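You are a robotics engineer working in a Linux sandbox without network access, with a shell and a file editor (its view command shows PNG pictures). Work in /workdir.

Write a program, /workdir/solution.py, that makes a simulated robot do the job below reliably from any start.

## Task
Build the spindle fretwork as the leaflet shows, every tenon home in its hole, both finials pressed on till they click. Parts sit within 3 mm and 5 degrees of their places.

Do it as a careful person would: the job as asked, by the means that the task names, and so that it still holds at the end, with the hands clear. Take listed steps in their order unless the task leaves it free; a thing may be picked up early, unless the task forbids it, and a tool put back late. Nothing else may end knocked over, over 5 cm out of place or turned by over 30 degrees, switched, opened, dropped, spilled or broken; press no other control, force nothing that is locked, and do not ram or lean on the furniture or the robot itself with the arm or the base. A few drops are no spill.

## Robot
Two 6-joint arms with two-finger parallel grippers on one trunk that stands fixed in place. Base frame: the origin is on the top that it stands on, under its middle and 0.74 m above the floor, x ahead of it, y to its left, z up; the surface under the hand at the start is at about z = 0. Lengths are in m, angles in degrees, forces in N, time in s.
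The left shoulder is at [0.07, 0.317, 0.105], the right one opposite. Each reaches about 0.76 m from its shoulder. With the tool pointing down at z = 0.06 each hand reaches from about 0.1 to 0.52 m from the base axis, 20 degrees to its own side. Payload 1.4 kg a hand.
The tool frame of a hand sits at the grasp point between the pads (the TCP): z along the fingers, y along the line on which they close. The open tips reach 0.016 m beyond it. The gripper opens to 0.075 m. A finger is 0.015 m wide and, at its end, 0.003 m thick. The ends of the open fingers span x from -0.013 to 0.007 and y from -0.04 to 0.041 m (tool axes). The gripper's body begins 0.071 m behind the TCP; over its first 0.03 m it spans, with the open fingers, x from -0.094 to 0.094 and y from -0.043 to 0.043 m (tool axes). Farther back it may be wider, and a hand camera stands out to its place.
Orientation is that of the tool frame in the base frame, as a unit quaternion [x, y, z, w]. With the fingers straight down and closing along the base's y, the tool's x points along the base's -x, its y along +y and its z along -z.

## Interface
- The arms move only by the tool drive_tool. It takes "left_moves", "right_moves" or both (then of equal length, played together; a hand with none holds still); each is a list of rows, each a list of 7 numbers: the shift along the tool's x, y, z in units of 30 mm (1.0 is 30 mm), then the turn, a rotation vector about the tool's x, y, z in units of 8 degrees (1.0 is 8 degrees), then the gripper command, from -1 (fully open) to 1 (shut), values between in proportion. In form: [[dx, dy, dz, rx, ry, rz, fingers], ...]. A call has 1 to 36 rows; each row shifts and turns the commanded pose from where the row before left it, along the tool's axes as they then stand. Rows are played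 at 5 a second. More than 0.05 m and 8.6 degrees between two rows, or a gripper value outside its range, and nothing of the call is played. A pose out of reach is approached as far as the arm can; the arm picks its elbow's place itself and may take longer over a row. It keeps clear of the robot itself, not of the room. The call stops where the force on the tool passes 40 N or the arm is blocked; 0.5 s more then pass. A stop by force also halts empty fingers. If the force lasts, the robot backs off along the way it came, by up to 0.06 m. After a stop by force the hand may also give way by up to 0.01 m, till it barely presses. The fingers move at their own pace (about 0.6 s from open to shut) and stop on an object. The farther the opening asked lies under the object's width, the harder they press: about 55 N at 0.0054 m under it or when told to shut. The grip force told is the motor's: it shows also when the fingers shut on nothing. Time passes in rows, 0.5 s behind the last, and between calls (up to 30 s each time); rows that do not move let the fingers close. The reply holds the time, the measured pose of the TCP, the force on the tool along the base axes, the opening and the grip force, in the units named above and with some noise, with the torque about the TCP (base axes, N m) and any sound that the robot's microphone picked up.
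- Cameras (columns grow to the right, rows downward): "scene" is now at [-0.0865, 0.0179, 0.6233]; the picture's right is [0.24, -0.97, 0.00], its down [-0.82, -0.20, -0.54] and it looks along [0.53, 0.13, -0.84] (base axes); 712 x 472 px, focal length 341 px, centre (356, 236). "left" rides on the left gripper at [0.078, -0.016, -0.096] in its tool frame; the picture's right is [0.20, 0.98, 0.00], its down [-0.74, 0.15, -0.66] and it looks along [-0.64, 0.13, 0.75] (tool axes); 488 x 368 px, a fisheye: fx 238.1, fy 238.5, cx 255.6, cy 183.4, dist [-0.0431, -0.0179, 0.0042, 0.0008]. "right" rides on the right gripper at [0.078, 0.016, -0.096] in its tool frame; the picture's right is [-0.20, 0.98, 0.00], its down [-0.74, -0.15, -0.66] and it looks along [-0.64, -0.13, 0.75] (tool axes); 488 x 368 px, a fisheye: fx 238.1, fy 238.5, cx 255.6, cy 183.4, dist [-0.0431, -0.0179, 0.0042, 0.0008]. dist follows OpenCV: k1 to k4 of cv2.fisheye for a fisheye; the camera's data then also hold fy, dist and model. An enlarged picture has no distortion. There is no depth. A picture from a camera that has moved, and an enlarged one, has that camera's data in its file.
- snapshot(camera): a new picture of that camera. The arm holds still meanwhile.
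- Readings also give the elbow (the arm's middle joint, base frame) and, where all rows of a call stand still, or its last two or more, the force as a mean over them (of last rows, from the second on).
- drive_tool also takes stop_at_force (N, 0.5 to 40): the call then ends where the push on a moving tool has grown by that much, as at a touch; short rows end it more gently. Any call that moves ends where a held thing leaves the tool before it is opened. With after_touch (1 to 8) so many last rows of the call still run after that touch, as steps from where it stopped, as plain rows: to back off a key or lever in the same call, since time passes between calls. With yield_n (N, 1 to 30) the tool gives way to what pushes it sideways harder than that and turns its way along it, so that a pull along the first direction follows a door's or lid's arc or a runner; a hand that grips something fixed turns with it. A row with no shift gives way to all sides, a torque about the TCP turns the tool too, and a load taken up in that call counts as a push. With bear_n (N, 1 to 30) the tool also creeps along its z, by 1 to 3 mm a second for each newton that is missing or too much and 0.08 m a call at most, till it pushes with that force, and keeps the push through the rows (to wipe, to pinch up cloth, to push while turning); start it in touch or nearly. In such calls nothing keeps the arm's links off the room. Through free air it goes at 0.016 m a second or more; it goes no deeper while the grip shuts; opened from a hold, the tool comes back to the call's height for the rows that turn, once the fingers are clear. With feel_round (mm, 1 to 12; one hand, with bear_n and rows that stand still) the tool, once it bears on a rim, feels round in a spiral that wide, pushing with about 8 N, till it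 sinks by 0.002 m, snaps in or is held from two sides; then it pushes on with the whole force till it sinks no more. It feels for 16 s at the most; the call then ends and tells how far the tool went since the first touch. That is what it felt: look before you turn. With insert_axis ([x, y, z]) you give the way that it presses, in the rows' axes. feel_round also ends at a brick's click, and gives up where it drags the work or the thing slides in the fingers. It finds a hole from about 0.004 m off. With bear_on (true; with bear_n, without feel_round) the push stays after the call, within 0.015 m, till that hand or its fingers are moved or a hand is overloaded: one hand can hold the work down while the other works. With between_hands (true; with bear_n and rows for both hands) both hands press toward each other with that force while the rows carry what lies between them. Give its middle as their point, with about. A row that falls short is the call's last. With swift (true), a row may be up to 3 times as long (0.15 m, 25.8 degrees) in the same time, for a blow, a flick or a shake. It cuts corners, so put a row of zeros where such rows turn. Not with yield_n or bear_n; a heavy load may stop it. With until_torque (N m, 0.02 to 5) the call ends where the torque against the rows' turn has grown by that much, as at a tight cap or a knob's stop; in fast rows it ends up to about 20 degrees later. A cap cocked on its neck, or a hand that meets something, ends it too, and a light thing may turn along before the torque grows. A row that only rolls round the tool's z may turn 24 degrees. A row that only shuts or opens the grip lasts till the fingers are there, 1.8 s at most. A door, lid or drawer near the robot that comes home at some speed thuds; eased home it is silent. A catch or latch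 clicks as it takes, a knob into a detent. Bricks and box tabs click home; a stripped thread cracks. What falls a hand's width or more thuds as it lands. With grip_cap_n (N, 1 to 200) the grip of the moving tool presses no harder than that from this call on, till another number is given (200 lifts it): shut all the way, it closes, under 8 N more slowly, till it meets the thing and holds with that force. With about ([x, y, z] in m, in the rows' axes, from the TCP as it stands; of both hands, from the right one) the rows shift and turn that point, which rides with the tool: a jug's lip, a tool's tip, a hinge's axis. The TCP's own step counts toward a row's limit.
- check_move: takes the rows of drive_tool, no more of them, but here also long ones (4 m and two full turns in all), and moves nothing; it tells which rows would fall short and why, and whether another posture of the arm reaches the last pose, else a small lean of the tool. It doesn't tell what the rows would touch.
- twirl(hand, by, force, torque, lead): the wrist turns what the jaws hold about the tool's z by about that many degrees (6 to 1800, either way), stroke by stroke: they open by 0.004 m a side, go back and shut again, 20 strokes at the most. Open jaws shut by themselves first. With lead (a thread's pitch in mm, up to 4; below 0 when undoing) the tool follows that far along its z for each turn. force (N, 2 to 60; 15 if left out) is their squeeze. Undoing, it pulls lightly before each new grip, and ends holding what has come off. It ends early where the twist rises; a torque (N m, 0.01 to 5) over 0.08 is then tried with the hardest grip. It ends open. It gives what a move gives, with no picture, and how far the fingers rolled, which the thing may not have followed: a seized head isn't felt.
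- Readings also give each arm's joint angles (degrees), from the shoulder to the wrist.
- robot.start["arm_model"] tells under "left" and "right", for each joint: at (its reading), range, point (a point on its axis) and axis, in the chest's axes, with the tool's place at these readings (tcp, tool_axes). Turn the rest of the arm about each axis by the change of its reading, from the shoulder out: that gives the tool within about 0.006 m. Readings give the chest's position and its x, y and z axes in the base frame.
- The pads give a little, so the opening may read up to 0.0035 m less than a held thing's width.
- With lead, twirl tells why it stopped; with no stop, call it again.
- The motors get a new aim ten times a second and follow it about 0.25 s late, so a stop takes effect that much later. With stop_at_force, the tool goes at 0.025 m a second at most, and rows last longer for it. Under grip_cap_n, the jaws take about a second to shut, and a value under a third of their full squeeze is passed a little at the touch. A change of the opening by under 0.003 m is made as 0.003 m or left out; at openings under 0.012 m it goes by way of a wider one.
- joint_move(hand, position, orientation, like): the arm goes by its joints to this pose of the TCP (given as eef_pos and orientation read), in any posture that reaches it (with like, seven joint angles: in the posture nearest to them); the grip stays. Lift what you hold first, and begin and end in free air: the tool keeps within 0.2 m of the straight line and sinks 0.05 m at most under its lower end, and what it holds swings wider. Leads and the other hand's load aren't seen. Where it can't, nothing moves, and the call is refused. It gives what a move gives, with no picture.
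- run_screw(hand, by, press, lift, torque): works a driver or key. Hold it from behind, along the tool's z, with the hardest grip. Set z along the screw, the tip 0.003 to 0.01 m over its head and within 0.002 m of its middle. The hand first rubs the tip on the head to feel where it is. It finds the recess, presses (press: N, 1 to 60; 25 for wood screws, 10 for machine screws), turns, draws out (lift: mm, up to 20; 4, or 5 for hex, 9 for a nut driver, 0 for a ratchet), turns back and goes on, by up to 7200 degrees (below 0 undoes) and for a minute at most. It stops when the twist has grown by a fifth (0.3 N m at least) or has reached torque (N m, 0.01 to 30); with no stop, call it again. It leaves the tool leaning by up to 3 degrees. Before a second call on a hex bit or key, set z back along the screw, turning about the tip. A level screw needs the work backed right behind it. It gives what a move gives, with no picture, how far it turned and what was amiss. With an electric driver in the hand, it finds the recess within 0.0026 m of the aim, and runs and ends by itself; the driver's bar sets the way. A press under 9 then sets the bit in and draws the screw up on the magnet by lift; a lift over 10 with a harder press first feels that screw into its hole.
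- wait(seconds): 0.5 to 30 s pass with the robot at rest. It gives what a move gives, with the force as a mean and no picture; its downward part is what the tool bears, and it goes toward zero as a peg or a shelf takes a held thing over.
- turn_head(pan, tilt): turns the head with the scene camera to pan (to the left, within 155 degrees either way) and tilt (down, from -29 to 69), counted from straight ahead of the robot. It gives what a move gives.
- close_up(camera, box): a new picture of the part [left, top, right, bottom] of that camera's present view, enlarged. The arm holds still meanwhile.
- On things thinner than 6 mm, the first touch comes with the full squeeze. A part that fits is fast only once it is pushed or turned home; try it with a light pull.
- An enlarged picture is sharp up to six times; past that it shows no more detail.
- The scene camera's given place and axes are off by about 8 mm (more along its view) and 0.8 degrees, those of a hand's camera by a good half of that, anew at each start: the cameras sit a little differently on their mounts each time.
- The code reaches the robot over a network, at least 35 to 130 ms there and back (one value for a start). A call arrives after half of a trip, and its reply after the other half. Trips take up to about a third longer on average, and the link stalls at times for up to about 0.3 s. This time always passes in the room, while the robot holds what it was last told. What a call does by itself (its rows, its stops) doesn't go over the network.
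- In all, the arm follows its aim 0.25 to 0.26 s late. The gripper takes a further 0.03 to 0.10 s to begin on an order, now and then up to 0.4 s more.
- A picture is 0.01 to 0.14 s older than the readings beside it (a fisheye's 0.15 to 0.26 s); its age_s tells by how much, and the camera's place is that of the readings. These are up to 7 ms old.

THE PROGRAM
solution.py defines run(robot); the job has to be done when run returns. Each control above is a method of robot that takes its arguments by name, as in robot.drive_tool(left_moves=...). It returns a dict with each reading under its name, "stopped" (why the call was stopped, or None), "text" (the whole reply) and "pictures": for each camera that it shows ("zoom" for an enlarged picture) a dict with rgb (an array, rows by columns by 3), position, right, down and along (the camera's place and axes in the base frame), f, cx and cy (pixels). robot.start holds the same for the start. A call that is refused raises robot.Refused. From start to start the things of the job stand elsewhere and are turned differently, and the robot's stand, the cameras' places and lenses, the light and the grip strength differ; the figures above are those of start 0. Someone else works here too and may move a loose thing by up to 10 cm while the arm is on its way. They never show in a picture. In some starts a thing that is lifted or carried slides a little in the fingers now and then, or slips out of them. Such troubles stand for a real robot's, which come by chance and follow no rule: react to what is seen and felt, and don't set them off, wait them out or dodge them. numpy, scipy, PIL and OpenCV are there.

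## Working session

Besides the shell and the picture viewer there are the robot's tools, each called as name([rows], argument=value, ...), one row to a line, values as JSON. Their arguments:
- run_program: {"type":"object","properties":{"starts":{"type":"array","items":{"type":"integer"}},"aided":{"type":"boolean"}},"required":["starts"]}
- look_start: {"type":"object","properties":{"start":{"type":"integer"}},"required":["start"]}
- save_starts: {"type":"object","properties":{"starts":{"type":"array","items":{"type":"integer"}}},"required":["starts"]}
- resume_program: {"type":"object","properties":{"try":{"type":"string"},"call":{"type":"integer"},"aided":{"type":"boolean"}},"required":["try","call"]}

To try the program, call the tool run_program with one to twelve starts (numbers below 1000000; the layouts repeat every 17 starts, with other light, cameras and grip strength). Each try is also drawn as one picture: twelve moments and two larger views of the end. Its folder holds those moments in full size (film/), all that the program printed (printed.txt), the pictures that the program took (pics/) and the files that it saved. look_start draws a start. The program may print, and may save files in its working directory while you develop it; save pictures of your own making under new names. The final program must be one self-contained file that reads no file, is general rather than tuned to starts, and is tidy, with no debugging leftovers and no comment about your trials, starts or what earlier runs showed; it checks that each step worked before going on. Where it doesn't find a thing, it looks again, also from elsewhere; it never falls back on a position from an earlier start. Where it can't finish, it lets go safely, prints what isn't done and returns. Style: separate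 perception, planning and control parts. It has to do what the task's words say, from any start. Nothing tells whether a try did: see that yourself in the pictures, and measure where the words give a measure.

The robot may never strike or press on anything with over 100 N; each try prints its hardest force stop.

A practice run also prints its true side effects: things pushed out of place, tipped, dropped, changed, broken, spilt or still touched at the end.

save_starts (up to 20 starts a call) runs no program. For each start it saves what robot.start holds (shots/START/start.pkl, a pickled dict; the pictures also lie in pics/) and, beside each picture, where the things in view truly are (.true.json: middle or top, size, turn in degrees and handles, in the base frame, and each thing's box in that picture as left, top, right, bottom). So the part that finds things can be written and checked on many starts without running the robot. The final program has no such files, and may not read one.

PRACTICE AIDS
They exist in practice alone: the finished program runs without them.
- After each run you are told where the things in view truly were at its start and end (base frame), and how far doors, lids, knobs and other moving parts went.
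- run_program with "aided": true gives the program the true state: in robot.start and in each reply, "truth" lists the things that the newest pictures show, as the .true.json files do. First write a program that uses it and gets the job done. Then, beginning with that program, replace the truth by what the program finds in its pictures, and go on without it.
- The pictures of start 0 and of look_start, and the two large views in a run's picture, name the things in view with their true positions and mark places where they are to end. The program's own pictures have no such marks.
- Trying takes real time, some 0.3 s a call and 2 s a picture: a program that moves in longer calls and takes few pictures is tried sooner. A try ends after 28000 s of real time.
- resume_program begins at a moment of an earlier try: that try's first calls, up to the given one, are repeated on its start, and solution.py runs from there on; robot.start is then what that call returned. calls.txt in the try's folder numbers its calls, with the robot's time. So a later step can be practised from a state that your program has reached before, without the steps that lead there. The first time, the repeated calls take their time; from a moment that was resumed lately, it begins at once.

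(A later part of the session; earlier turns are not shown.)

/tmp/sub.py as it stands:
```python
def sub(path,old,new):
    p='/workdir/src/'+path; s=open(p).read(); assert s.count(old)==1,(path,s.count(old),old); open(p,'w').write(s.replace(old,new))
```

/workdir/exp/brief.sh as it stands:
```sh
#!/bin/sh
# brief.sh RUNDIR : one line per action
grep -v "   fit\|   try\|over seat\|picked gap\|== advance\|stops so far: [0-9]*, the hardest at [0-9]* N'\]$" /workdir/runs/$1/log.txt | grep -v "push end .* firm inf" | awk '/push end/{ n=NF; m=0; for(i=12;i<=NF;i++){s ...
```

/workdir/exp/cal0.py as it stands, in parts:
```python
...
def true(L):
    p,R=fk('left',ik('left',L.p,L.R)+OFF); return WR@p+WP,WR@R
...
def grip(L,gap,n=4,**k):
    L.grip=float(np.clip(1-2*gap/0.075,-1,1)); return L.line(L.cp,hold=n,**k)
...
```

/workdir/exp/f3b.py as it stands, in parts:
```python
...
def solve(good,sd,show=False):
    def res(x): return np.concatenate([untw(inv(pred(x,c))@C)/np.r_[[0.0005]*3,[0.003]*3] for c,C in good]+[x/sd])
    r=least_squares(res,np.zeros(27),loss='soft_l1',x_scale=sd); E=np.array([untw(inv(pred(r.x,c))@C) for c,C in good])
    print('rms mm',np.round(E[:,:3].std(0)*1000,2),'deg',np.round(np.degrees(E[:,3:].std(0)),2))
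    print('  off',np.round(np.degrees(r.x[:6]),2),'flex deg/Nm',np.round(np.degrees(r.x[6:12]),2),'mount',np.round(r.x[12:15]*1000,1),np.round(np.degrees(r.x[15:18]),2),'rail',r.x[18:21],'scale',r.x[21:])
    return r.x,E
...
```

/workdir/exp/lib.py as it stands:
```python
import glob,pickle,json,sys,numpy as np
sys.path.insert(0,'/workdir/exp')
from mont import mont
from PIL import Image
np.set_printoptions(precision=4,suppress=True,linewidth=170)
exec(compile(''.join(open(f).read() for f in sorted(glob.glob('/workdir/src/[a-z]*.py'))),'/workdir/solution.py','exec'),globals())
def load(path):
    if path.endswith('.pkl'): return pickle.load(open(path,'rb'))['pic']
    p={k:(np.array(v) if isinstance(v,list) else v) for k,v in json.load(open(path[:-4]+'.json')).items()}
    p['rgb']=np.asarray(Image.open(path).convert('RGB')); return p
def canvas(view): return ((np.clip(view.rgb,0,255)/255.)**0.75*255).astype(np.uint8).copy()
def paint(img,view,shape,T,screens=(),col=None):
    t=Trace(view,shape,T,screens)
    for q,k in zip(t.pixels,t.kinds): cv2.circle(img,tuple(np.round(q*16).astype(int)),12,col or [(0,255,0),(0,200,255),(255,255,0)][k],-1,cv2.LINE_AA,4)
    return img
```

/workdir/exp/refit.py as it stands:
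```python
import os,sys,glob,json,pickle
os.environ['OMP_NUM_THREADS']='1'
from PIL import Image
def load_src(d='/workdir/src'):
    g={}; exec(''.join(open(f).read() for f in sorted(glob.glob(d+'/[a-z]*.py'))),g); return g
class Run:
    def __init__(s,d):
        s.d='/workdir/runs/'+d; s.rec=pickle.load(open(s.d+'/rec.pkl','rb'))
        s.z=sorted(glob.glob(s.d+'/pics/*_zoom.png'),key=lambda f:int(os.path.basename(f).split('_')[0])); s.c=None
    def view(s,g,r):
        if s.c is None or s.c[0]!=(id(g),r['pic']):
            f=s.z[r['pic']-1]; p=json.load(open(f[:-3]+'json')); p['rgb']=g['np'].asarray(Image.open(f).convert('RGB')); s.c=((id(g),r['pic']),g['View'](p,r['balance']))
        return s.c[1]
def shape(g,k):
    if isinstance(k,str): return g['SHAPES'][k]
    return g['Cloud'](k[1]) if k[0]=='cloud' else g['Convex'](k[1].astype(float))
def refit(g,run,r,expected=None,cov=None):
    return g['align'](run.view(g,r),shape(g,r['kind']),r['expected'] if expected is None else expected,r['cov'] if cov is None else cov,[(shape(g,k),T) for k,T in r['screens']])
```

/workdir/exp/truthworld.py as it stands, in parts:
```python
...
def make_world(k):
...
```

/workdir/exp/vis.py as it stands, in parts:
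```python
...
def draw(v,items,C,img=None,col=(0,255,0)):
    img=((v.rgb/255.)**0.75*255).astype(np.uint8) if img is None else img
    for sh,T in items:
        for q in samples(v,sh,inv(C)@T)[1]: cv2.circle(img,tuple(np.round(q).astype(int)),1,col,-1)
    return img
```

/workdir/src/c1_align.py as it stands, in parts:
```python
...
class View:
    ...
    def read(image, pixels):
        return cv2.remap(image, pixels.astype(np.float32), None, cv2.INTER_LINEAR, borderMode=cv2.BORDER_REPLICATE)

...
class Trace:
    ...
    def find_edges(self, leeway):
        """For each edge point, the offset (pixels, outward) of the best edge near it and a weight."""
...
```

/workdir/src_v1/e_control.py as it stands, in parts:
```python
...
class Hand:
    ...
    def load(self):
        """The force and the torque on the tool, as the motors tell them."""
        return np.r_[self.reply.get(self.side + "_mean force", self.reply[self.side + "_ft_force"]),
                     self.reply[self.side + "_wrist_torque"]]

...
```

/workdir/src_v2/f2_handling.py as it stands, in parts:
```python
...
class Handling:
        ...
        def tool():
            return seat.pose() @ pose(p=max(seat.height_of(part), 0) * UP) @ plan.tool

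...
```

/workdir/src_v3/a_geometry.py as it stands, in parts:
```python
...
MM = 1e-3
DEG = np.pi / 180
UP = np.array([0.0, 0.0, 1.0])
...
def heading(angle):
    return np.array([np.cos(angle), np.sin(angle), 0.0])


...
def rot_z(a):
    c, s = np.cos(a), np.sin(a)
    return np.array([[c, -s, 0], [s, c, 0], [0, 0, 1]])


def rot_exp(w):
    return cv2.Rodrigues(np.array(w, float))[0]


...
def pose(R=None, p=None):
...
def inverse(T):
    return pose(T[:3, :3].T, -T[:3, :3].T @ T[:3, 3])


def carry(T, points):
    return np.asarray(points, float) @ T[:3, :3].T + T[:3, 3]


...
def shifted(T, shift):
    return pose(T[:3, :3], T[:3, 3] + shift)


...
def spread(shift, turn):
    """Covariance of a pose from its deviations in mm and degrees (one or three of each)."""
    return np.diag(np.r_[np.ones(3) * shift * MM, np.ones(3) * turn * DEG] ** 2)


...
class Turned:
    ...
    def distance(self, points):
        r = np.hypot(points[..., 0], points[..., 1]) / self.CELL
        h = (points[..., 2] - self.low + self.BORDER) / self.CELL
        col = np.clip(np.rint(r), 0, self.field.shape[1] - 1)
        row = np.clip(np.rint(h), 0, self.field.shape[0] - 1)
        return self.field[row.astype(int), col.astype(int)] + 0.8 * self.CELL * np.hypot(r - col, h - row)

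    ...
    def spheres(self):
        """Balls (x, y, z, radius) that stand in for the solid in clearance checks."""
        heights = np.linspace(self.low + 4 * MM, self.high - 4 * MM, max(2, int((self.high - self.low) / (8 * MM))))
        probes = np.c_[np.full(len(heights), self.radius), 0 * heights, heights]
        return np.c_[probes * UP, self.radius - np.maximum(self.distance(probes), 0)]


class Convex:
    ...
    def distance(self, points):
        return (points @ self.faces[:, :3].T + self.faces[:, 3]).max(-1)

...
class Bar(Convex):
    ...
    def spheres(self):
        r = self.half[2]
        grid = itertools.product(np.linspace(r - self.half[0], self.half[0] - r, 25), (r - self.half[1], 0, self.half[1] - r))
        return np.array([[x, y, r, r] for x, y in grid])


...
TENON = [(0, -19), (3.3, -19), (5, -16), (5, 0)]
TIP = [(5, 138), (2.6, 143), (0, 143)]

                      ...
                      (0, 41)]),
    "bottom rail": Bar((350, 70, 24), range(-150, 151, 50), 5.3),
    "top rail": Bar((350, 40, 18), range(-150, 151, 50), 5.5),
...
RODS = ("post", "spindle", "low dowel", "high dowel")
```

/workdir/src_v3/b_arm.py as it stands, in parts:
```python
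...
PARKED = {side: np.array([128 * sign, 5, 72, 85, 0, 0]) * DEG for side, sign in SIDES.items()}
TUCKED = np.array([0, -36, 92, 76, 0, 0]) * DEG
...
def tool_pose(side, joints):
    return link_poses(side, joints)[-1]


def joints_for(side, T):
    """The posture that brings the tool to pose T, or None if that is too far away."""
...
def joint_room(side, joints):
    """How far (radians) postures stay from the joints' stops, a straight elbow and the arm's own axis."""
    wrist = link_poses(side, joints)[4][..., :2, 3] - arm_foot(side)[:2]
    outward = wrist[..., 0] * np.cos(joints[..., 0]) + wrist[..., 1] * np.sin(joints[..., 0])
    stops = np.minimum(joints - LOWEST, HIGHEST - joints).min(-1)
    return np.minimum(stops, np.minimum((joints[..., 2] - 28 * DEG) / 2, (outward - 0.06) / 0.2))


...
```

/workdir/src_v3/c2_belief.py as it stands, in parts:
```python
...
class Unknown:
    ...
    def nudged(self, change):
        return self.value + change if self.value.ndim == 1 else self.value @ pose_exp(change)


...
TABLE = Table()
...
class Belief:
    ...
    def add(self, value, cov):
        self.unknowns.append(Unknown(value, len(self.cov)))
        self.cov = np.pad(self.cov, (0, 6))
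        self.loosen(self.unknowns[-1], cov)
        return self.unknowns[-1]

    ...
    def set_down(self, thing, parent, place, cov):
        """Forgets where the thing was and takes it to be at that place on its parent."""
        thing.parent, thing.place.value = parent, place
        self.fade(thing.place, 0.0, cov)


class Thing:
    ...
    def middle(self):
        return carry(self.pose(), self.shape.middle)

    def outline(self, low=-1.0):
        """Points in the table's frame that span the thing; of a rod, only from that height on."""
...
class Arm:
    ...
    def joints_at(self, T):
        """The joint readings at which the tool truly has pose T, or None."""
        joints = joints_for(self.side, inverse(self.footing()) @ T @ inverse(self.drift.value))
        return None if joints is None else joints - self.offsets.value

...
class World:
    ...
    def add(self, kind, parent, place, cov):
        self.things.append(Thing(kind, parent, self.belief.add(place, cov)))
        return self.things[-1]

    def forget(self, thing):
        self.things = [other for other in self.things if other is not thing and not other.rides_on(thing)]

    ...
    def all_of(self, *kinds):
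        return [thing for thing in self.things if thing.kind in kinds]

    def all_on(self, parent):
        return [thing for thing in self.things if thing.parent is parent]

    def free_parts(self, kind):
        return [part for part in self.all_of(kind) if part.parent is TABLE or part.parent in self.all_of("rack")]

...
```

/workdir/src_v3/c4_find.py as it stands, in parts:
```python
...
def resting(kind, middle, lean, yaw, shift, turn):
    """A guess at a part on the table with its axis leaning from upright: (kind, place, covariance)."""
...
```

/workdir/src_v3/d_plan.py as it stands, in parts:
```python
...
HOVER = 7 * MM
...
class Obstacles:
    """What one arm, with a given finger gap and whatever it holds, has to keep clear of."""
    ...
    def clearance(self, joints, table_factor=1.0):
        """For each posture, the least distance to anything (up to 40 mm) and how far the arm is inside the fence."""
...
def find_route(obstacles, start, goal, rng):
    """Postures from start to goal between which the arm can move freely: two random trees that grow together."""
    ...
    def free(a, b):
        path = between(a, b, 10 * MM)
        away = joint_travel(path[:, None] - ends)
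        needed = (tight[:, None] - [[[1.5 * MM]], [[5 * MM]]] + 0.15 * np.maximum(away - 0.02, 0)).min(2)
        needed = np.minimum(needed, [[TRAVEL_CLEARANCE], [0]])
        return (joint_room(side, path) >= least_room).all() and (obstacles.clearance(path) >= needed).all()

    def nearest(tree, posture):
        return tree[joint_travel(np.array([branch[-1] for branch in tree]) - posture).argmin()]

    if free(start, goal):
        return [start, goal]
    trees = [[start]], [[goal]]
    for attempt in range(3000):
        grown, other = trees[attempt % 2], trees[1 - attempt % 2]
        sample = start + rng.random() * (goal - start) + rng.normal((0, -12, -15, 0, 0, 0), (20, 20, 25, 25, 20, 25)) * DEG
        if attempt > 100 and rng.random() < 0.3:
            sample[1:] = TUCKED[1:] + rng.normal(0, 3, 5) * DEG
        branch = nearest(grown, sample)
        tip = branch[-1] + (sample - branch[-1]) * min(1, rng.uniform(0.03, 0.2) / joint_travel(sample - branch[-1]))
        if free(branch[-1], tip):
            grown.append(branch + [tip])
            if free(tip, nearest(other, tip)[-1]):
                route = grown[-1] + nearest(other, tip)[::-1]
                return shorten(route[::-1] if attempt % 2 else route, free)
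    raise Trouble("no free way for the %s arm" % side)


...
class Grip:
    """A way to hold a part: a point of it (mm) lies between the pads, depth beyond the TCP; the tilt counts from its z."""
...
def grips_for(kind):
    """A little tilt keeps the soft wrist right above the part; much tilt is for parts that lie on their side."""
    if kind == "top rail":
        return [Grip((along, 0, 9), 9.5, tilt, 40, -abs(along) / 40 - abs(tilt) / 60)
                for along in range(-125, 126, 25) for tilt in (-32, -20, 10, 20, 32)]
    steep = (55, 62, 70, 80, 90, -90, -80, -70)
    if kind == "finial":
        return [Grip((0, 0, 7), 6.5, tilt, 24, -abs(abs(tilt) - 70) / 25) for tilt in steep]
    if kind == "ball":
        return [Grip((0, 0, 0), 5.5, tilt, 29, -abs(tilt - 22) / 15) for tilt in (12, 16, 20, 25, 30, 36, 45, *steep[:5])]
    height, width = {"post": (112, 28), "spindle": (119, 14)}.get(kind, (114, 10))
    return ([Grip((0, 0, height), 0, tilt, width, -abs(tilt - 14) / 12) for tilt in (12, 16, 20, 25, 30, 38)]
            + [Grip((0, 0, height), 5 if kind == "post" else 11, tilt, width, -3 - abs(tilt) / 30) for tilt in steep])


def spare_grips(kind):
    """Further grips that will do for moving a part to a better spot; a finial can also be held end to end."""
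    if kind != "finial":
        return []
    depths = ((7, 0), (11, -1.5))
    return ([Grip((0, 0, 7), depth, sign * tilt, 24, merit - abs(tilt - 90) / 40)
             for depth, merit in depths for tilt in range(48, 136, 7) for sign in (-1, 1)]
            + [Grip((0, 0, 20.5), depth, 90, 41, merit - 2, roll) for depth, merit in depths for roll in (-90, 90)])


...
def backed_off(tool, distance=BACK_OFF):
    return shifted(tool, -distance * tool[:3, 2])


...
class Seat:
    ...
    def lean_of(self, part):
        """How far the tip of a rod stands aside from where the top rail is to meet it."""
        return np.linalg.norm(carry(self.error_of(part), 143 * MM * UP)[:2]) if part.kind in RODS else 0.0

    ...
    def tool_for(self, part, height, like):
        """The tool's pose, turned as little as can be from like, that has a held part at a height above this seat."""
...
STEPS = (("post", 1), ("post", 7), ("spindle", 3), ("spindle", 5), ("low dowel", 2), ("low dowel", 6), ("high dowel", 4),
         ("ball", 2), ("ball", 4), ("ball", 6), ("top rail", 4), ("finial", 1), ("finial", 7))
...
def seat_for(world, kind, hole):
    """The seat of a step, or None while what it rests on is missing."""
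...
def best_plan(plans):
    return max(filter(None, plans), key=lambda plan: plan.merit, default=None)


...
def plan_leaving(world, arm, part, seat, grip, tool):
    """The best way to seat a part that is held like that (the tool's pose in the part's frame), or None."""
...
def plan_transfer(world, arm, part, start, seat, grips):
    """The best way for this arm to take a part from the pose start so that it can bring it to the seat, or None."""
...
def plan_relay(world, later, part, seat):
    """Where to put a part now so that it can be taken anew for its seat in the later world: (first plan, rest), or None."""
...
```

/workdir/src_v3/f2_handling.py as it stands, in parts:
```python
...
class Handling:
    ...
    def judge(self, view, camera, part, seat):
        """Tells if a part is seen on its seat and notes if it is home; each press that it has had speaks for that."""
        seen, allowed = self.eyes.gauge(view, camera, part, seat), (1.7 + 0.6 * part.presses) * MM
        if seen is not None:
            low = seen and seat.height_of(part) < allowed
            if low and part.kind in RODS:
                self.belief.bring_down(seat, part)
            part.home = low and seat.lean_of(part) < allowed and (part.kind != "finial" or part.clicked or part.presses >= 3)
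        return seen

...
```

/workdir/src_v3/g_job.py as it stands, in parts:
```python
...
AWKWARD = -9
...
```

```bash
cd /workdir/exp; cat > r2.py <<'E'
from refit import *
g=load_src(); np=g['np']; np.set_printoptions(precision=2,suppress=True,linewidth=200)
T=g['Turned']; TEN=g['TENON']
def variants(kind,r,top,rt,cham):
    TIP=[(r,top-cham),(rt,top),(0,top)]
    if kind=='spindle': return T(TEN+[(8.6,0),(8.8,12.3),(6,18.3),(11.5,40),(6,87.7),(9,96.6),(7,103.8),(7,129),(r,129)]+TIP)
    c=30 if kind=='low dowel' else 72
    return T(TEN+[(8.8,0),(8.8,8.2),(6.5,13.7),(6.5,c-6),(9.5,c-2),(9.5,c),(r,c)]+TIP)
cases=[]
for d in sys.argv[1:]:
    run=Run(d); by={}
    for r in run.rec['fits']:
        if 'gauge' in r['who'] and r['kind'] in g['RODS'] and r['expected'][2,3]<.3 and 'review' not in r['who']: by.setdefault(r['call'],r)
    cases+=[(run,r) for r in by.values() if r['q']>.6]
print(len(cases))
for kind in g['RODS']:
  cs=[c for c in cases if c[1]['kind']==kind]
  for v in ([(5,143,2.6,5),(4.9,143,2.6,5),(4.8,143,2.6,5),(5,143.5,2.6,5),(5,144,2.6,5)] if kind!='post' else [None]):
    S=variants(kind,*v) if v else g['SHAPES'][kind]; out=[]
    for run,r in cs:
        f=g['align'](run.view(g,r),S,r['expected'],r['cov'],[(shape(g,k),X) for k,X in r['screens']])
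        E=g['inverse'](r['expected'])@f.T; eye=g['inverse'](r['expected'])[:3,3]; u=g['unit'](eye*[1,1,0]); w=np.cross([0,0,1],u)
        tip=g['carry'](E,[0,0,.143]); out.append((tip@u*1e3,tip@w*1e3,E[:3,3]@u*1e3,E[2,3]*1e3,f.quality))
    print(kind,v,len(out),'tip toward, aside, foot toward, h, q',np.mean(out,0),'sd',np.std(out,0))
print(eye)
E
python3 r2.py 025_start9 025_start3 025_start4 025_start15 024_start0
```

```text
50
post None 8 tip toward, aside, foot toward, h, q [-0.8   0.18 -0.1  -0.12  0.81] sd [0.38 0.56 0.28 0.55 0.04]
spindle (5, 143, 2.6, 5) 20 tip toward, aside, foot toward, h, q [-2.96  0.02 -0.4  -1.29  0.86] sd [0.47 0.29 0.26 0.27 0.02]
spindle (4.9, 143, 2.6, 5) 20 tip toward, aside, foot toward, h, q [-2.88  0.02 -0.39 -1.23  0.86] sd [0.47 0.3  0.26 0.26 0.01]
spindle (4.8, 143, 2.6, 5) 20 tip toward, aside, foot toward, h, q [-2.83  0.02 -0.38 -1.18  0.86] sd [0.46 0.29 0.26 0.25 0.01]
spindle (5, 143.5, 2.6, 5) 20 tip toward, aside, foot toward, h, q [-4.05  0.02 -0.89 -2.41  0.86] sd [0.47 0.3  0.23 0.31 0.02]
spindle (5, 144, 2.6, 5) 20 tip toward, aside, foot toward, h, q [-4.53  0.01 -1.12 -2.98  0.85] sd [0.86 0.3  0.3  0.83 0.03]
low dowel (5, 143, 2.6, 5) 12 tip toward, aside, foot toward, h, q [-1.55  0.08 -0.1  -0.55  0.85] sd [0.88 0.65 0.14 0.53 0.03]
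low dowel (4.9, 143, 2.6, 5) 12 tip toward, aside, foot toward, h, q [-0.79  0.07 -0.   -0.1   0.85] sd [0.91 0.64 0.14 0.49 0.03]
low dowel (4.8, 143, 2.6, 5) 12 tip toward, aside, foot toward, h, q [0.07 0.06 0.14 0.43 0.85] sd [0.97 0.63 0.15 0.5  0.03]
low dowel (5, 143.5, 2.6, 5) 12 tip toward, aside, foot toward, h, q [-1.38  0.08 -0.32 -0.92  0.85] sd [0.96 0.64 0.15 0.61 0.03]
low dowel (5, 144, 2.6, 5) 12 tip toward, aside, foot toward, h, q [-1.16  0.08 -0.51 -1.26  0.85] sd [1.04 0.64 0.2  0.68 0.03]
high dowel (5, 143, 2.6, 5) 10 tip toward, aside, foot toward, h, q [-2.21  0.32  0.04 -0.3   0.86] sd [0.38 0.29 0.14 0.33 0.02]
high dowel (4.9, 143, 2.6, 5) 10 tip toward, aside, foot toward, h, q [-1.82  0.31  0.02 -0.04  0.87] sd [0.36 0.28 0.17 0.4  0.02]
high dowel (4.8, 143, 2.6, 5) 10 tip toward, aside, foot toward, h, q [-1.3   0.29  0.06  0.3   0.87] sd [0.38 0.28 0.2  0.49 0.02]
high dowel (5, 143.5, 2.6, 5) 10 tip toward, aside, foot toward, h, q [-2.82  0.33 -0.45 -1.17  0.87] sd [0.36 0.29 0.17 0.39 0.02]
high dowel (5, 144, 2.6, 5) 10 tip toward, aside, foot toward, h, q [-3.38  0.33 -0.9  -1.97  0.87] sd [0.52 0.29 0.24 0.51 0.02]
[0.02 0.1  0.22]
```

```bash
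cd /workdir/exp; sed -i 's/\[(5,143,2.6,5),(4.9,143,2.6,5),(4.8,143,2.6,5),(5,143.5,2.6,5),(5,144,2.6,5)\]/[(4.85,142.5,2.6,5),(4.85,142,2.6,4),(4.85,142.5,2.6,4),(4.85,143,2.0,5),(4.85,142.5,2.2,5),(4.7,142.5,2.4,5),(4.7,143,2.0,5),(4.7,142,2.4,4)]/' r2.py; python3 r2.py 025_start9 025_start3 025_start4 025_start15 024_start0 | cut -c1-200 | sed 's/tip toward, aside, foot toward, h, q//'; python3 - <<'E'
import json
for t in json.load(open('/workdir/shots/0/pics/000_scene.true.json'))['things']:
    if 'size' in t and any(k in t['name'] for k in ('dowel','spindle','post')): print(t['name'],t['centre'],t['size'])
E
```

```text
50
post None 8  [-0.8   0.18 -0.1  -0.12  0.81] sd [0.38 0.56 0.28 0.55 0.04]
spindle (4.85, 142.5, 2.6, 5) 20  [-2.08  0.02  0.07 -0.26  0.86] sd [0.53 0.29 0.28 0.32 0.01]
spindle (4.85, 142, 2.6, 4) 20  [-2.14  0.01  0.15 -0.17  0.84] sd [0.6  0.29 0.33 0.58 0.01]
spindle (4.85, 142.5, 2.6, 4) 20  [-2.22  0.01 -0.02 -0.45  0.86] sd [0.57 0.29 0.25 0.34 0.01]
spindle (4.85, 143, 2.0, 5) 20  [-2.36  0.01 -0.14 -0.66  0.85] sd [0.55 0.29 0.26 0.34 0.02]
spindle (4.85, 142.5, 2.2, 5) 20  [-2.07  0.01  0.05 -0.3   0.85] sd [0.52 0.29 0.24 0.23 0.02]
spindle (4.7, 142.5, 2.4, 5) 20  [-1.91  0.    0.16 -0.05  0.86] sd [0.5  0.28 0.26 0.28 0.02]
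spindle (4.7, 143, 2.0, 5) 20  [-2.33 -0.01 -0.13 -0.62  0.85] sd [0.59 0.29 0.26 0.41 0.03]
spindle (4.7, 142, 2.4, 4) 20  [-1.98  0.    0.28  0.1   0.84] sd [0.7  0.29 0.34 0.62 0.02]
low dowel (4.85, 142.5, 2.6, 5) 12  [-0.54  0.07  0.27  0.54  0.85] sd [0.82 0.64 0.15 0.38 0.03]
low dowel (4.85, 142, 2.6, 4) 12  [-0.53  0.06  0.38  0.74  0.84] sd [1.11 0.64 0.26 0.44 0.04]
low dowel (4.85, 142.5, 2.6, 4) 12  [-0.64  0.06  0.24  0.47  0.84] sd [0.82 0.64 0.15 0.4  0.03]
low dowel (4.85, 143, 2.0, 5) 12  [-0.41  0.06  0.27  0.56  0.84] sd [0.88 0.64 0.13 0.45 0.03]
low dowel (4.85, 142.5, 2.2, 5) 12  [-0.43  0.06  0.41  0.86  0.85] sd [0.84 0.64 0.15 0.4  0.03]
low dowel (4.7, 142.5, 2.4, 5) 12  [0.57 0.07 0.49 1.4  0.84] sd [0.93 0.63 0.16 0.47 0.04]
low dowel (4.7, 143, 2.0, 5) 12  [0.87 0.06 0.43 1.31 0.84] sd [0.98 0.63 0.14 0.51 0.03]
low dowel (4.7, 142, 2.4, 4) 12  [0.62 0.07 0.56 1.5  0.83] sd [1.25 0.63 0.26 0.53 0.04]
high dowel (4.85, 142.5, 2.6, 5) 10  [-1.09  0.29  0.39  0.82  0.87] sd [0.39 0.27 0.19 0.34 0.02]
high dowel (4.85, 142, 2.6, 4) 10  [-0.99  0.29  0.41  0.88  0.86] sd [0.55 0.28 0.42 0.77 0.02]
high dowel (4.85, 142.5, 2.6, 4) 10  [-1.15  0.29  0.34  0.71  0.87] sd [0.38 0.28 0.19 0.35 0.01]
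high dowel (4.85, 143, 2.0, 5) 10  [-1.29  0.29  0.15  0.38  0.86] sd [0.42 0.27 0.22 0.29 0.02]
high dowel (4.85, 142.5, 2.2, 5) 10  [-0.82  0.29  0.51  1.11  0.87] sd [0.44 0.28 0.13 0.16 0.02]
high dowel (4.7, 142.5, 2.4, 5) 10  [-0.54  0.28  0.43  1.18  0.86] sd [0.55 0.25 0.26 0.62 0.02]
high dowel (4.7, 143, 2.0, 5) 10  [-0.86  0.26  0.14  0.61  0.85] sd [0.5  0.25 0.28 0.55 0.02]
high dowel (4.7, 142, 2.4, 4) 10  [0.05 0.29 0.86 2.15 0.85] sd [0.39 0.27 0.13 0.44 0.02]
[0.02 0.1  0.22]
dark end post [0.305, 0.436, 0.097] [0.028, 0.028, 0.179]
low collar dowel [0.186, -0.058, 0.088] [0.019, 0.019, 0.162]
turned spindle [0.437, 0.434, 0.088] [0.023, 0.023, 0.162]
high collar dowel [0.318, -0.051, 0.088] [0.019, 0.019, 0.162]
turned spindle [0.252, -0.055, 0.088] [0.023, 0.023, 0.162]
low collar dowel [0.24, 0.437, 0.088] [0.019, 0.019, 0.162]
dark end post [0.371, 0.435, 0.097] [0.028, 0.028, 0.179]
```

```bash
cd /workdir/exp; cat > r3.py <<'E'
from refit import *
from scipy.optimize import least_squares
from scipy.sparse import lil_matrix
g=load_src(); np=g['np']; np.set_printoptions(precision=2,suppress=True,linewidth=200)
def sd(P,r,h):
    best=np.full(r.shape,1e9); ins=np.zeros(r.shape,bool)
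    for (r0,h0),(r1,h1) in zip(P,P[1:]):
        dr,dh=r1-r0,h1-h0; t=np.clip(((r-r0)*dr+(h-h0)*dh)/(dr*dr+dh*dh+1e-12),0,1); best=np.minimum(best,np.hypot(r-r0-t*dr,h-h0-t*dh))
        if dh: ins^=((h0>h)!=(h0+dh>h))&(r<r0+(h-h0)*dr/dh)
    return np.where(ins,-best,best)
runs=[Run(d) for d in sys.argv[2:]]; kind=sys.argv[1]; S=g['SHAPES'][kind]; cases=[]
for run in runs:
    seen=set()
    for r in run.rec['fits']:
        w=r['who']
        if r['kind']!=kind or r['q']<.7 or r['call'] in seen or 'review' in w: continue
        dist=np.linalg.norm(r['expected'][:3,3]); typ='gauge' if 'gauge' in w else 'sort' if 'rod_scores' in w else 'loose' if 'sight_loose' in w else None
        if typ is None or dist>.5: continue
        seen.add(r['call']); v=run.view(g,r); tr=g['Trace'](v,S,r['T'],[(shape(g,k),X) for k,X in r['screens']],pitch=3)
        off,m=tr.find_edges(1.5); k=(tr.kinds==0)&(m>.7)&(abs(off)<3)
        if k.sum()<40: continue
        px=(tr.pixels+tr.normals*off[:,None])[k]; ray=g['unit'](np.c_[(px-v.centre)/v.focal,np.ones(k.sum())]); t0=np.linalg.norm(g['carry'](r['T'],tr.points[k]),axis=1)
        pick=slice(None,None,1+k.sum()//150)
        cases.append(dict(E=r['expected'],ray=ray[pick],t0=t0[pick],typ=typ,scale=tr.scale/1000,h=tr.points[k][pick][:,2]*1e3))
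import collections; print(kind,collections.Counter(c['typ'] for c in cases))
P0=S.profile*1e3; free=[(i,j) for i in range(3,len(P0)) for j in (0,1) if not (i==3 and j==0) and P0[i,1]>0.1 and not(i==len(P0)-1)]
def prof(x):
    P=P0.copy()
    for (i,j),v in zip(free,x): P[i,j]+=v
    P[-1,1]=P[-2,1]; return P
ts=np.linspace(-8,8,65)*1e-3
def res(c,P,p):
    T=c['E']@g['pose_exp'](np.r_[p[:3]*1e-3,p[3:5]*np.pi/180,0]); X=g['carry'](g['inverse'](T),c['ray'][:,None]*(c['t0'][:,None]+ts)[...,None])*1e3
    d=sd(P,np.hypot(X[...,0],X[...,1]),X[...,2]).min(1)-p[5]/c['scale']
    return d/np.hypot(.08,.4/c['scale'])/np.sqrt(len(d)/60)
pri=lambda c:np.array([1,1,.4,.3,.3,.3]) if c['typ']!='gauge' else np.array([.4,.4,.25,.4,.4,.3])
x=np.zeros(len(free)); ps=[np.zeros(6) for c in cases]
for it in range(5):
    H=np.eye(len(x))/.7**2; b=-x/.7**2; back=[]; tot=0
    for c,p in zip(cases,ps):
        P=prof(x); r0=res(c,P,p); w=1/(1+(r0/(3 if it else 8))**2); tot+=(np.log1p((r0/3)**2)).sum()
        Jp=np.array([(res(c,P,p+e*.03)-r0)/.03 for e in np.eye(6)]).T; Jx=np.array([(res(c,prof(x+e*.05),p)-r0)/.05 for e in np.eye(len(x))]).T
        A=(Jp.T*w)@Jp+np.diag(1/pri(c)**2); B=(Jp.T*w)@Jx; gp=-(Jp.T*w)@r0-p/pri(c)**2; Ai=np.linalg.inv(A)
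        H+=(Jx.T*w)@Jx-B.T@Ai@B; b+=-(Jx.T*w)@r0-B.T@Ai@gp; back.append((Ai,B,gp))
    dx=np.linalg.solve(H,b)*(it>0); x+=dx
    for p,(Ai,B,gp) in zip(ps,back): p+=Ai@(gp-B@dx)
    print(it,round(tot),end='; ')
print(); print([tuple(round(float(a),1) for a in v) for v in P0[3:]]); print([tuple(round(float(a),1) for a in v) for v in prof(x)[3:]]); print('sd',np.sqrt(np.diag(np.linalg.inv(H))).round(1))
E
R="025_start9 025_start3 025_start4 025_start15 024_start0 023_start15 023_start4"
(python3 r3.py spindle $R; python3 r3.py post $R) > /tmp/a.txt & (python3 r3.py "low dowel" $R; python3 r3.py "high dowel" $R) > /tmp/b.txt; wait; cat /tmp/a.txt /tmp/b.txt
```

```text
spindle Counter({'loose': 48, 'gauge': 24, 'sort': 16})
0 2510; 1 793; 2 577; 3 519; 4 490; 
[(5.0, 0.0), (8.6, 0.0), (8.8, 12.3), (6.0, 18.3), (11.5, 40.0), (6.0, 87.7), (9.0, 96.6), (7.0, 103.8), (7.0, 129.0), (5.0, 129.0), (5.0, 138.0), (2.6, 143.0), (0.0, 143.0)]
[(5.0, 0.0), (8.6, 0.0), (9.0, 11.8), (4.6, 14.0), (11.4, 40.5), (5.9, 88.1), (8.9, 97.4), (7.0, 104.6), (6.9, 129.5), (5.1, 124.5), (4.8, 138.5), (2.6, 143.5), (0.0, 143.5)]
sd [0.  0.1 0.  0.1 0.  0.1 0.  0.1 0.  0.1 0.  0.1 0.  0.1 0.1 0.5 0.  0.1 0.  0.1]
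post Counter({'loose': 26, 'gauge': 12, 'sort': 9})
0 1616; 1 801; 2 577; 3 495; 4 449; 
[(5.0, 0.0), (14.0, 0.0), (14.0, 26.0), (9.0, 33.4), (12.4, 50.0), (12.4, 80.0), (9.0, 97.0), (14.0, 104.2), (14.0, 130.0), (4.7, 130.0), (4.7, 155.0), (2.4, 160.0), (0.0, 160.0)]
[(5.0, 0.0), (14.0, 0.0), (14.0, 26.2), (8.0, 29.4), (12.5, 49.5), (12.6, 80.4), (8.8, 96.0), (14.2, 103.9), (14.2, 130.4), (4.7, 125.8), (5.2, 154.7), (2.7, 160.3), (0.0, 160.3)]
sd [0.  0.1 0.  0.1 0.  0.1 0.  0.1 0.  0.1 0.  0.1 0.  0.  0.  0.1 0.  0.1 0.1 0.1]
low dowel Counter({'loose': 50, 'sort': 16, 'gauge': 16})
0 3374; 1 1158; 2 482; 3 452; 4 440; 
[(5.0, 0.0), (8.8, 0.0), (8.8, 8.2), (6.5, 13.7), (6.5, 24.0), (9.5, 28.0), (9.5, 30.0), (5.0, 30.0), (5.0, 138.0), (2.6, 143.0), (0.0, 143.0)]
[(5.0, 0.0), (8.8, 0.0), (9.0, 7.5), (7.2, 9.2), (4.3, 29.1), (9.4, 28.4), (9.5, 30.2), (5.0, 28.6), (5.1, 137.9), (2.6, 143.2), (0.0, 143.2)]
sd [0.  0.1 0.1 0.2 0.1 0.1 0.  0.1 0.  0.  0.  0.1 0.  0.1 0.  0.1]
high dowel Counter({'loose': 34, 'gauge': 12, 'sort': 7})
0 1722; 1 567; 2 442; 3 359; 4 320; 
[(5.0, 0.0), (8.8, 0.0), (8.8, 8.2), (6.5, 13.7), (6.5, 66.0), (9.5, 70.0), (9.5, 72.0), (5.0, 72.0), (5.0, 138.0), (2.6, 143.0), (0.0, 143.0)]
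[(5.0, 0.0), (8.8, 0.0), (9.0, 8.1), (6.6, 13.7), (6.4, 69.5), (9.4, 70.1), (9.5, 72.6), (5.0, 67.2), (5.0, 138.5), (2.6, 143.7), (0.0, 143.7)]
sd [0.  0.1 0.  0.2 0.  0.1 0.  0.  0.  0.1 0.  0.2 0.  0.1 0.1 0.1]
```

```bash
cd /workdir; sh exp/brief.sh 025_start3 230 | awk -F'[# ]' '$2>=470 && $2<=575' | grep -v "judge scene.*home True"; cat exp/t6.py; sed -n 9,40p exp/truthworld.py
```

```text
#483   push 0.0 -> 1.5 steps 24 max 24
#486   judge left ball True h [-0.1] tip  home True  TRUE [254. 269. 109.] tilt 1
#486 pick left ball tilt25 w29 merit -3.0 at [334.7 403.3  12.9]
#497 put left ball tilt25 w29 merit -1.2 at [336.6 404.1  22.7] -> [261.7 378.1  67.2]
#498 !! ['stopped in row 8 (left hand): the held thing left the tool; the commanded pose is now the measured one']
#498 TROUBLE in travel_to the left arm was stopped: stopped in row 8 (left hand): the held thing left the tool; the commanded pose is now the measured one
#498 == get_ready
#506 search {}
#506 == review
#507   judge scene ball False h [0.] tip  home False  TRUE [345. 385.  13.] tilt 0
#507 open [('ball', 6), ('top rail', 4), ('finial', 1)]
#507 search {'ball': 2}
#523 RESULT bott 11, post 10, low  10, spin 11, high 10, spin 11, low  10, post 10, ball 10, ball 12, ball 11, top  10, fini 11, fini 10, rack 11, rack 10
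#523 move_aside ball 
#523 TROUBLE in advance no arm can bring a ball to its place
#523 == get_ready
#531 search {}
#531 == review
#532 open [('ball', 6), ('top rail', 4), ('finial', 1)]
#532 search {}
#532 RESULT bott 11, post 10, low  10, spin 11, high 10, spin 11, low  10, post 10, ball 10, ball 11, ball 11, top  10, fini 10, fini 9, rack 11
#532 pick left ball tilt16 w29 merit -4.0 at [349.3 395.   13. ]
#542 put left ball tilt16 w29 merit -1.8 at [348.7 395.6  24.6] -> [261.7 377.9  67.2]
#542 TROUBLE in travel_to no free way for the left arm
#542 == get_ready
#550 search {}
#550 == review
#552 open [('ball', 6), ('top rail', 4), ('finial', 1)]
#552 search {}
#552 RESULT bott 11, post 10, low  10, spin 11, high 10, spin 11, low  10, post 10, ball 10, ball 11, ball 11, top  10, fini 10, fini 9, rack 11
#552 put left ball tilt16 w29 merit -3.7 at [186.8 445.5 297.9] -> [261.7 378.   67.2]
# offline: plan the whole job on the truth of each layout
from truthworld import *
import time,os
np.set_printoptions(precision=2,suppress=True,linewidth=200)
def tilt_of(g): return round((180-np.degrees(np.arctan2(g.tool[0,2],g.tool[2,2]))+180)%360-180)
for k in map(int,sys.argv[1:]):
    w,start=make_world(k); t0=time.process_time()
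    for t in w.all_on(TABLE): w.ground+=list(t.outline()[:,:2])
    cur='left'; out=[]; w.arms['left'].learnt=True
    def pick(f):
        global cur
        ps=[p for p in (f(a) for a in w.arms.values()) if p]
        if not ps: return None
        p=max(ps,key=lambda p:p.merit+(p.arm.side==cur)+(p.arm.side=='left')); cur=p.arm.side; return p
    d=lambda p:'%s%d%s(%.0f)'%(p.arm.side[0].upper(),tilt_of(p.grip),'@%d'%(p.grip.tool[0,3]/MM) if p.part.kind=='top rail' else '',p.merit) if p else 'NONE'
    def relay(part,seat,later):
        rl=plan_relay(w,later,part,seat)
        if not rl: return ''
        w.belief.set_down(part,rl[1].base,rl[1].place,spread(1,1)); return 'RELAY %s%s%s>'%(d(rl[0]),'E' if rl[0].grip.width>.04 else '',(rl[1].pose()[:2,3]/MM).round())
    for step in (('ball',4),('finial',1)):
        for part in w.free_parts(step[0]):
            later=foreseen(w,step); e=ease_of_taking(later,part)
            if e<-5: 
                n=ease_of_taking(w,part); out.append('[%s later %.1f now %.1f %s]'%(part.kind,e,n,relay(part,seat_for(later,*step),later) if e<-6 and n>e+2 else ''))
    out.append('(%.0fs)'%(time.process_time()-t0))
    for kind,hole in STEPS:
        seat=seat_for(w,kind,hole); parts=w.free_parts(kind); txt=kind[:2]+str(hole)+':'
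        if not parts: out.append(txt+'unknown'); w.add(kind,seat.base,seat.place,spread(1,1)); continue
        if kind=='top rail' and os.environ.get('STRAIGHT'):
            out.append('{'+' '.join(d(pick(lambda a:plan_pressing(w,a,occupant(w,seat_for(w,*s)),seat_for(w,*s)))) for s in STEPS[:7])+'}')
        f=lambda a:best_plan(plan_transfer(w,a,p,p.pose(),seat,grips_for(kind)) for p in parts)
        p=pick(f)
        if p is None or p.merit<AWKWARD:
            for part in parts:
                r=relay(part,seat,w)
                if r: txt+=r; p=pick(f); break
        txt+=d(p); part=p.part if p else parts[0]
        if kind in('ball','finial','top rail'):
            w.belief.set_down(part,seat.base,shifted(seat.place,seat.slack*UP),spread(1,1)); txt+='+'+d(pick(lambda a:plan_pressing(w,a,part,seat)))
        w.belief.set_down(part,seat.base,seat.place,spread(1,1))
        if kind not in RODS: out.append(txt)
    print(k,' '.join(out),'cpu %.0f'%(time.process_time()-t0),flush=True)
def true_pose(t):
    kind=NAMES[t['name']]; S=SHAPES[kind]; R=rot_z(t['yaw']*DEG)
    if kind=='finial': R=R@rot_y(90*DEG)
    return kind,pose(R,np.array(t['centre'])-R@S.middle)
def make_world(k):
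    start=pickle.load(open(f'/workdir/shots/{k}/start.pkl','rb')); w=World(start); th=[true_pose(t) for t in truth_things(k)]
    for s,a in w.arms.items(): a.joints=PARKED[s]
    for sel,first in ((lambda y:y>0.2,0),(lambda y:y<0.2,0)):
        rods=sorted([(kd,T) for kd,T in th if kd in RODS and sel(T[1,3])],key=lambda o:o[1][0,3])
        d=unit(rods[-1][1][:3,3]-rods[0][1][:3,3]); R=rot_z(np.arctan2(d[1],d[0]))
        rack=w.add('rack',TABLE,pose(R,(rods[0][1][:3,3]+0.099*d)*[1,1,0]),spread(1,1))
        for j,(kd,T) in enumerate(rods): w.add(kd,rack,pose(p=SHAPES['rack'].holes[j]),spread(.3,.3))
    for kd,T in th:
        if kd not in RODS: w.add(kd,TABLE,T,spread(1,1))
    return w,start
```

```bash
cd /workdir; cat > /tmp/e2.py <<'E'
from sub import sub
sub('f2_handling.py','''            part.home = low and seat.lean_of(part) < allowed and (part.kind != "finial" or part.clicked or part.presses >= 3)''',
'''            upright = seat.lean_of(part) < allowed + 1.3 * MM
            part.home = low and upright and (part.kind != "finial" or part.clicked or part.presses >= 3)''')
sub('a_geometry.py','TIP = [(5, 138), (2.6, 143), (0, 143)]','TIP = [(4.9, 138), (2.5, 142.8), (0, 142.8)]')
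sub('d_plan.py','''    if kind != "finial":
        return []
    depths''','''    if kind == "ball":
        return [Grip((0, 0, 0), 5.5, tilt, 29, -1) for tilt in (-45, -30, -20, -10, 0, 6)]
    if kind != "finial":
        return []
    depths''')
E
cd /tmp; python3 e2.py; cd /workdir/exp; cat lib.py; cat > s1.py <<'E'
# stress: a part lands at a random spot at its stage; can it be fetched, and are there routes?
from truthworld import *
import time,os
np.set_printoptions(precision=0,suppress=True,linewidth=200)
def tilt_of(g): return round((180-np.degrees(np.arctan2(g.tool[0,2],g.tool[2,2]))+180)%360-180)
kinds=sys.argv[1].split(','); N=int(sys.argv[2]); seed=int(sys.argv[3]); stats=collections.Counter()
def route(w,a,s,gl,gap,what,notes):
    t0=time.process_time()
    try: find_route(Obstacles(w,a,gap),s,gl,np.random.default_rng(0))
    except Trouble: notes.append('NOROUTE-'+what)
    dt=time.process_time()-t0; stats['rt']+=dt
    if dt>3: notes.append('%s %.0fs'%(what,dt))
def execute(w,p,seat,notes):
    a,part=p.arm,p.part; T=part.pose()@p.tool
    route(w,a,PARKED[a.side],a.joints_at(backed_off(T)),p.grip.opening,'pick',notes)
    level=0 if part.parent is TABLE else .026
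    up=shifted(T,(level+.012-part.outline()[:,2].min())*UP); a.joints=a.joints_at(up)
    if a.joints is None: a.joints=a.joints_at(T)
    w.belief.set_down(part,a,inverse(p.tool),spread(1,1))
    lv=plan_leaving(w,a,part,seat,p.grip,p.tool)
    if lv is None: notes.append('NOLEAVE')
    else:
        like=seat.pose()@lv.tool
        route(w,a,a.joints,a.joints_at(seat.tool_for(part,seat.stroke+HOVER,like)),p.grip.width,'carry',notes)
    w.belief.set_down(part,seat.base,seat.place,spread(1,1)); a.joints=PARKED[a.side]
    if lv: route(w,a,a.joints_at(backed_off(shifted(like,seat.slack*UP))),a.joints,p.grip.opening,'home',notes)
for n in range(seed,seed+N):
    rng=np.random.default_rng(n); k=n%17; w,start=make_world(k)
    for t in w.all_on(TABLE): w.ground+=list(t.outline()[:,:2])
    for a in w.arms.values():
        rows=np.r_[a.offsets.rows,a.foot.rows]; d=rng.multivariate_normal(np.zeros(12),w.belief.cov[np.ix_(rows,rows)])
        a.offsets.value=a.offsets.nudged(d[:6]); a.foot.value=a.foot.nudged(d[6:])
    steps=[s for s in STEPS if s[0] in kinds or 'rod' in kinds and s[0] in RODS]; step=steps[rng.integers(len(steps))]
    for kind,hole in STEPS[:STEPS.index(step)]:
        seat=seat_for(w,kind,hole); parts=w.free_parts(kind)
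        if parts: w.belief.set_down(parts[rng.integers(len(parts))],seat.base,seat.place,spread(1,1))
        else: w.add(kind,seat.base,seat.place,spread(1,1))
    seat=seat_for(w,*step); parts=w.free_parts(step[0])
    if not parts: continue
    part=parts[rng.integers(len(parts))]
    for o in parts:
        if o is not part: w.forget(o)
    o=part.middle()
    while True:
        r=rng.random(); c=o if r<.5 else o+rng.random()*(seat.pose()[:3,3]-o)
        spot=c+heading(rng.uniform(0,7))*rng.uniform(.02,.1); yaw=rng.uniform(0,7)
        T=pose(rot_z(yaw*.1)@part.pose()[:3,:3],spot*[1,1,0]) if part.kind=='top rail' else resting(part.kind,spot,0 if part.kind=='ball' else 90*DEG,yaw,0,0)[1]
        B=part.shape.spheres(); P=carry(T,B[:,:3])
        if min((t.shape.distance(carry(inverse(t.pose()),P))-B[:,3]).min() for t in w.things if t is not part)>float(os.environ.get('GAP',10))*MM and P[:,0].min()>.03 and min(np.linalg.norm(P[:,:2]-f,axis=1).min() for f in ((.06,.3),(.06,-.3),(0,0)))>.09: break
    gap=min((t.shape.distance(carry(inverse(t.pose()),P))-B[:,3]).min() for t in w.things if t is not part)
    w.belief.set_down(part,TABLE,T,spread(1,1)); w.ground+=list(part.outline()[:,:2]); notes=[]; t0=time.process_time(); at=part.middle()/MM
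    f=lambda:best_plan(plan_transfer(w,a,part,part.pose(),seat,grips_for(part.kind)) for a in w.arms.values())
    p=f(); how='direct'
    if p is None or p.merit<AWKWARD:
        rl=plan_relay(w,w,part,seat)
        if rl:
            execute(w,plan_transfer(w,rl[0].arm,part,part.pose(),rl[1],[rl[0].grip]) or rl[0],rl[1],notes); p=f(); how='relay'
    if p: execute(w,p,seat,notes)
    else: how='NONE' if how=='direct' else 'NONE2'
    stats[how]+=1; stats['noroute']+=any('NO' in x for x in notes)
    if notes or 'NONE' in how: print(n,'L%d'%k,step,at,'rail',w.all_of('bottom rail')[0].middle()[:2]/MM,'gap %.0f'%(gap/MM),how,notes,'%.0fs'%(time.process_time()-t0),flush=True)
print(kinds,dict(stats))
E
(timeout 560 python3 s1.py ball 60 0 > /tmp/a.txt 2>&1 &  timeout 560 python3 s1.py finial 40 100 > /tmp/b.txt 2>&1; wait); cat /tmp/a.txt /tmp/b.txt
```

```text
import glob,pickle,json,sys,numpy as np
sys.path.insert(0,'/workdir/exp')
from mont import mont
from PIL import Image
np.set_printoptions(precision=4,suppress=True,linewidth=170)
exec(compile(''.join(open(f).read() for f in sorted(glob.glob('/workdir/src/[a-z]*.py'))),'/workdir/solution.py','exec'),globals())
def load(path):
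    if path.endswith('.pkl'): return pickle.load(open(path,'rb'))['pic']
    p={k:(np.array(v) if isinstance(v,list) else v) for k,v in json.load(open(path[:-4]+'.json')).items()}
    p['rgb']=np.asarray(Image.open(path).convert('RGB')); return p
def canvas(view): return ((np.clip(view.rgb,0,255)/255.)**0.75*255).astype(np.uint8).copy()
def paint(img,view,shape,T,screens=(),col=None):
    t=Trace(view,shape,T,screens)
    for q,k in zip(t.pixels,t.kinds): cv2.circle(img,tuple(np.round(q*16).astype(int)),12,col or [(0,255,0),(0,200,255),(255,255,0)][k],-1,cv2.LINE_AA,4)
    return img
37 L3 ('ball', 4) [340. 223.  13.] rail [254. 268.] gap 15 direct ['NOROUTE-carry', 'carry 12s'] 13s
['ball'] {'rt': 140.31921115000011, 'direct': 60, 'noroute': 1}
123 L4 ('finial', 1) [260. 412.  12.] rail [311. 192.] gap 21 relay ['NOROUTE-carry', 'carry 12s'] 19s
131 L12 ('finial', 7) [400. -63.  12.] rail [349.  72.] gap 12 NONE [] 1s
132 L13 ('finial', 7) [186. -92.  12.] rail [309. 116.] gap 46 direct ['pick 7s'] 8s
139 L3 ('finial', 7) [166. 150.  12.] rail [254. 268.] gap 37 direct ['pick 4s'] 5s
['finial'] {'rt': 170.3975109009999, 'direct': 24, 'noroute': 1, 'relay': 15, 'NONE': 1}
```

```bash
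cd /workdir; cat > /tmp/e3.py <<'E'
from sub import sub
sub('d_plan.py','''    if free(start, goal):
        return [start, goal]
    trees = [[start]], [[goal]]
    for attempt in range(3000):
        grown, other = trees[attempt % 2], trees[1 - attempt % 2]
        sample = start + rng.random() * (goal - start) + rng.normal((0, -12, -15, 0, 0, 0), (20, 20, 25, 25, 20, 25)) * DEG
        if attempt > 100 and rng.random() < 0.3:
            sample[1:] = TUCKED[1:] + rng.normal(0, 3, 5) * DEG
        branch = nearest(grown, sample)
''','''    def draw(tree, hard):
        """A posture to grow toward: roughly on the way, a step upward from one in the tree, or with the arm tucked in."""
        sample = start + rng.random() * (goal - start) + rng.normal((0, -12, -15, 0, 0, 0), (20, 20, 25, 25, 20, 25)) * DEG
        if rng.random() < 0.35:
            tool = tool_pose(side, tree[-1 - int(len(tree) * rng.random() ** 2)][-1]) @ pose(rot_exp(rng.normal(0, 6 * DEG, 3)))
            raised = joints_for(side, shifted(tool, rng.normal(0.035 * UP, 0.015)))
            return sample if raised is None else raised
        if hard and rng.random() < 0.4:
            sample[1:] = TUCKED[1:] + rng.normal(0, 3, 5) * DEG
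        return sample

    if free(start, goal):
        return [start, goal]
    trees = [[start]], [[goal]]
    for attempt in range(5000):
        grown, other = trees[attempt % 2], trees[1 - attempt % 2]
        sample = draw(grown, attempt > 100)
        branch = nearest(grown, sample)
''')
E
cd /tmp; python3 e3.py; cd /workdir/exp; (timeout 560 python3 s1.py ball 60 0 > /tmp/a.txt 2>&1 &  timeout 560 python3 s1.py finial 40 100 > /tmp/b.txt 2>&1; wait); cat /tmp/a.txt /tmp/b.txt
```

```text
20 L3 ('ball', 4) [335. 185.  13.] rail [254. 268.] gap 20 direct ['carry 8s'] 11s
37 L3 ('ball', 4) [340. 223.  13.] rail [254. 268.] gap 15 direct ['carry 7s'] 10s
['ball'] {'rt': 178.78813855599998, 'direct': 60, 'noroute': 0}
123 L4 ('finial', 1) [260. 412.  12.] rail [311. 192.] gap 21 relay ['NOROUTE-carry', 'carry 21s'] 28s
131 L12 ('finial', 7) [400. -63.  12.] rail [349.  72.] gap 12 NONE [] 1s
['finial'] {'rt': 187.83308272299982, 'direct': 24, 'noroute': 1, 'relay': 15, 'NONE': 1}
```

```bash
cd /workdir; diff -r src_v3 src | grep -c '^[<>]'; grep -n "def draw" src/d_plan.py; cd exp; cat > s2.py <<'E'
import sys; sys.argv=['s1','finial','1','123']
src=open('s1.py').read().replace("except Trouble: notes.append('NOROUTE-'+what)","""except Trouble:
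        notes.append('NOROUTE-'+what); ob=Obstacles(w,a,gap); print(a.side,'start',s/DEG,'goal',gl/DEG,'clear',ob.clearance(np.array([s,gl]))/MM,'room',joint_room(a.side,np.array([s,gl]))/DEG,tool_pose(a.side,s)[:3,3]/MM,tool_pose(a.side,gl)[:3,3]/MM)
        for nm,e in (('start',s),('goal',gl)):
            try: find_route(ob,e,PARKED[a.side],np.random.default_rng(1)); print(nm,'ok')
            except Trouble: print(nm,'stuck')""")
exec(src)
E
python3 s2.py
```

```text
37
96:    def draw(tree, hard):
left start [ 34. -16. 140.  41.  13.  48.] goal [-10.  24.  94.  58.  19.  83.] clear [[11. 19.]
 [ 1. 52.]] room [35. 30.] [246. 416.  29.] [437. 224.  40.]
start ok
goal ok
123 L4 ('finial', 1) [260. 412.  12.] rail [311. 192.] gap 21 relay ['NOROUTE-carry', 'carry 37s'] 44s
['finial'] {'rt': 40.216692521999995, 'relay': 1, 'noroute': 1}
```

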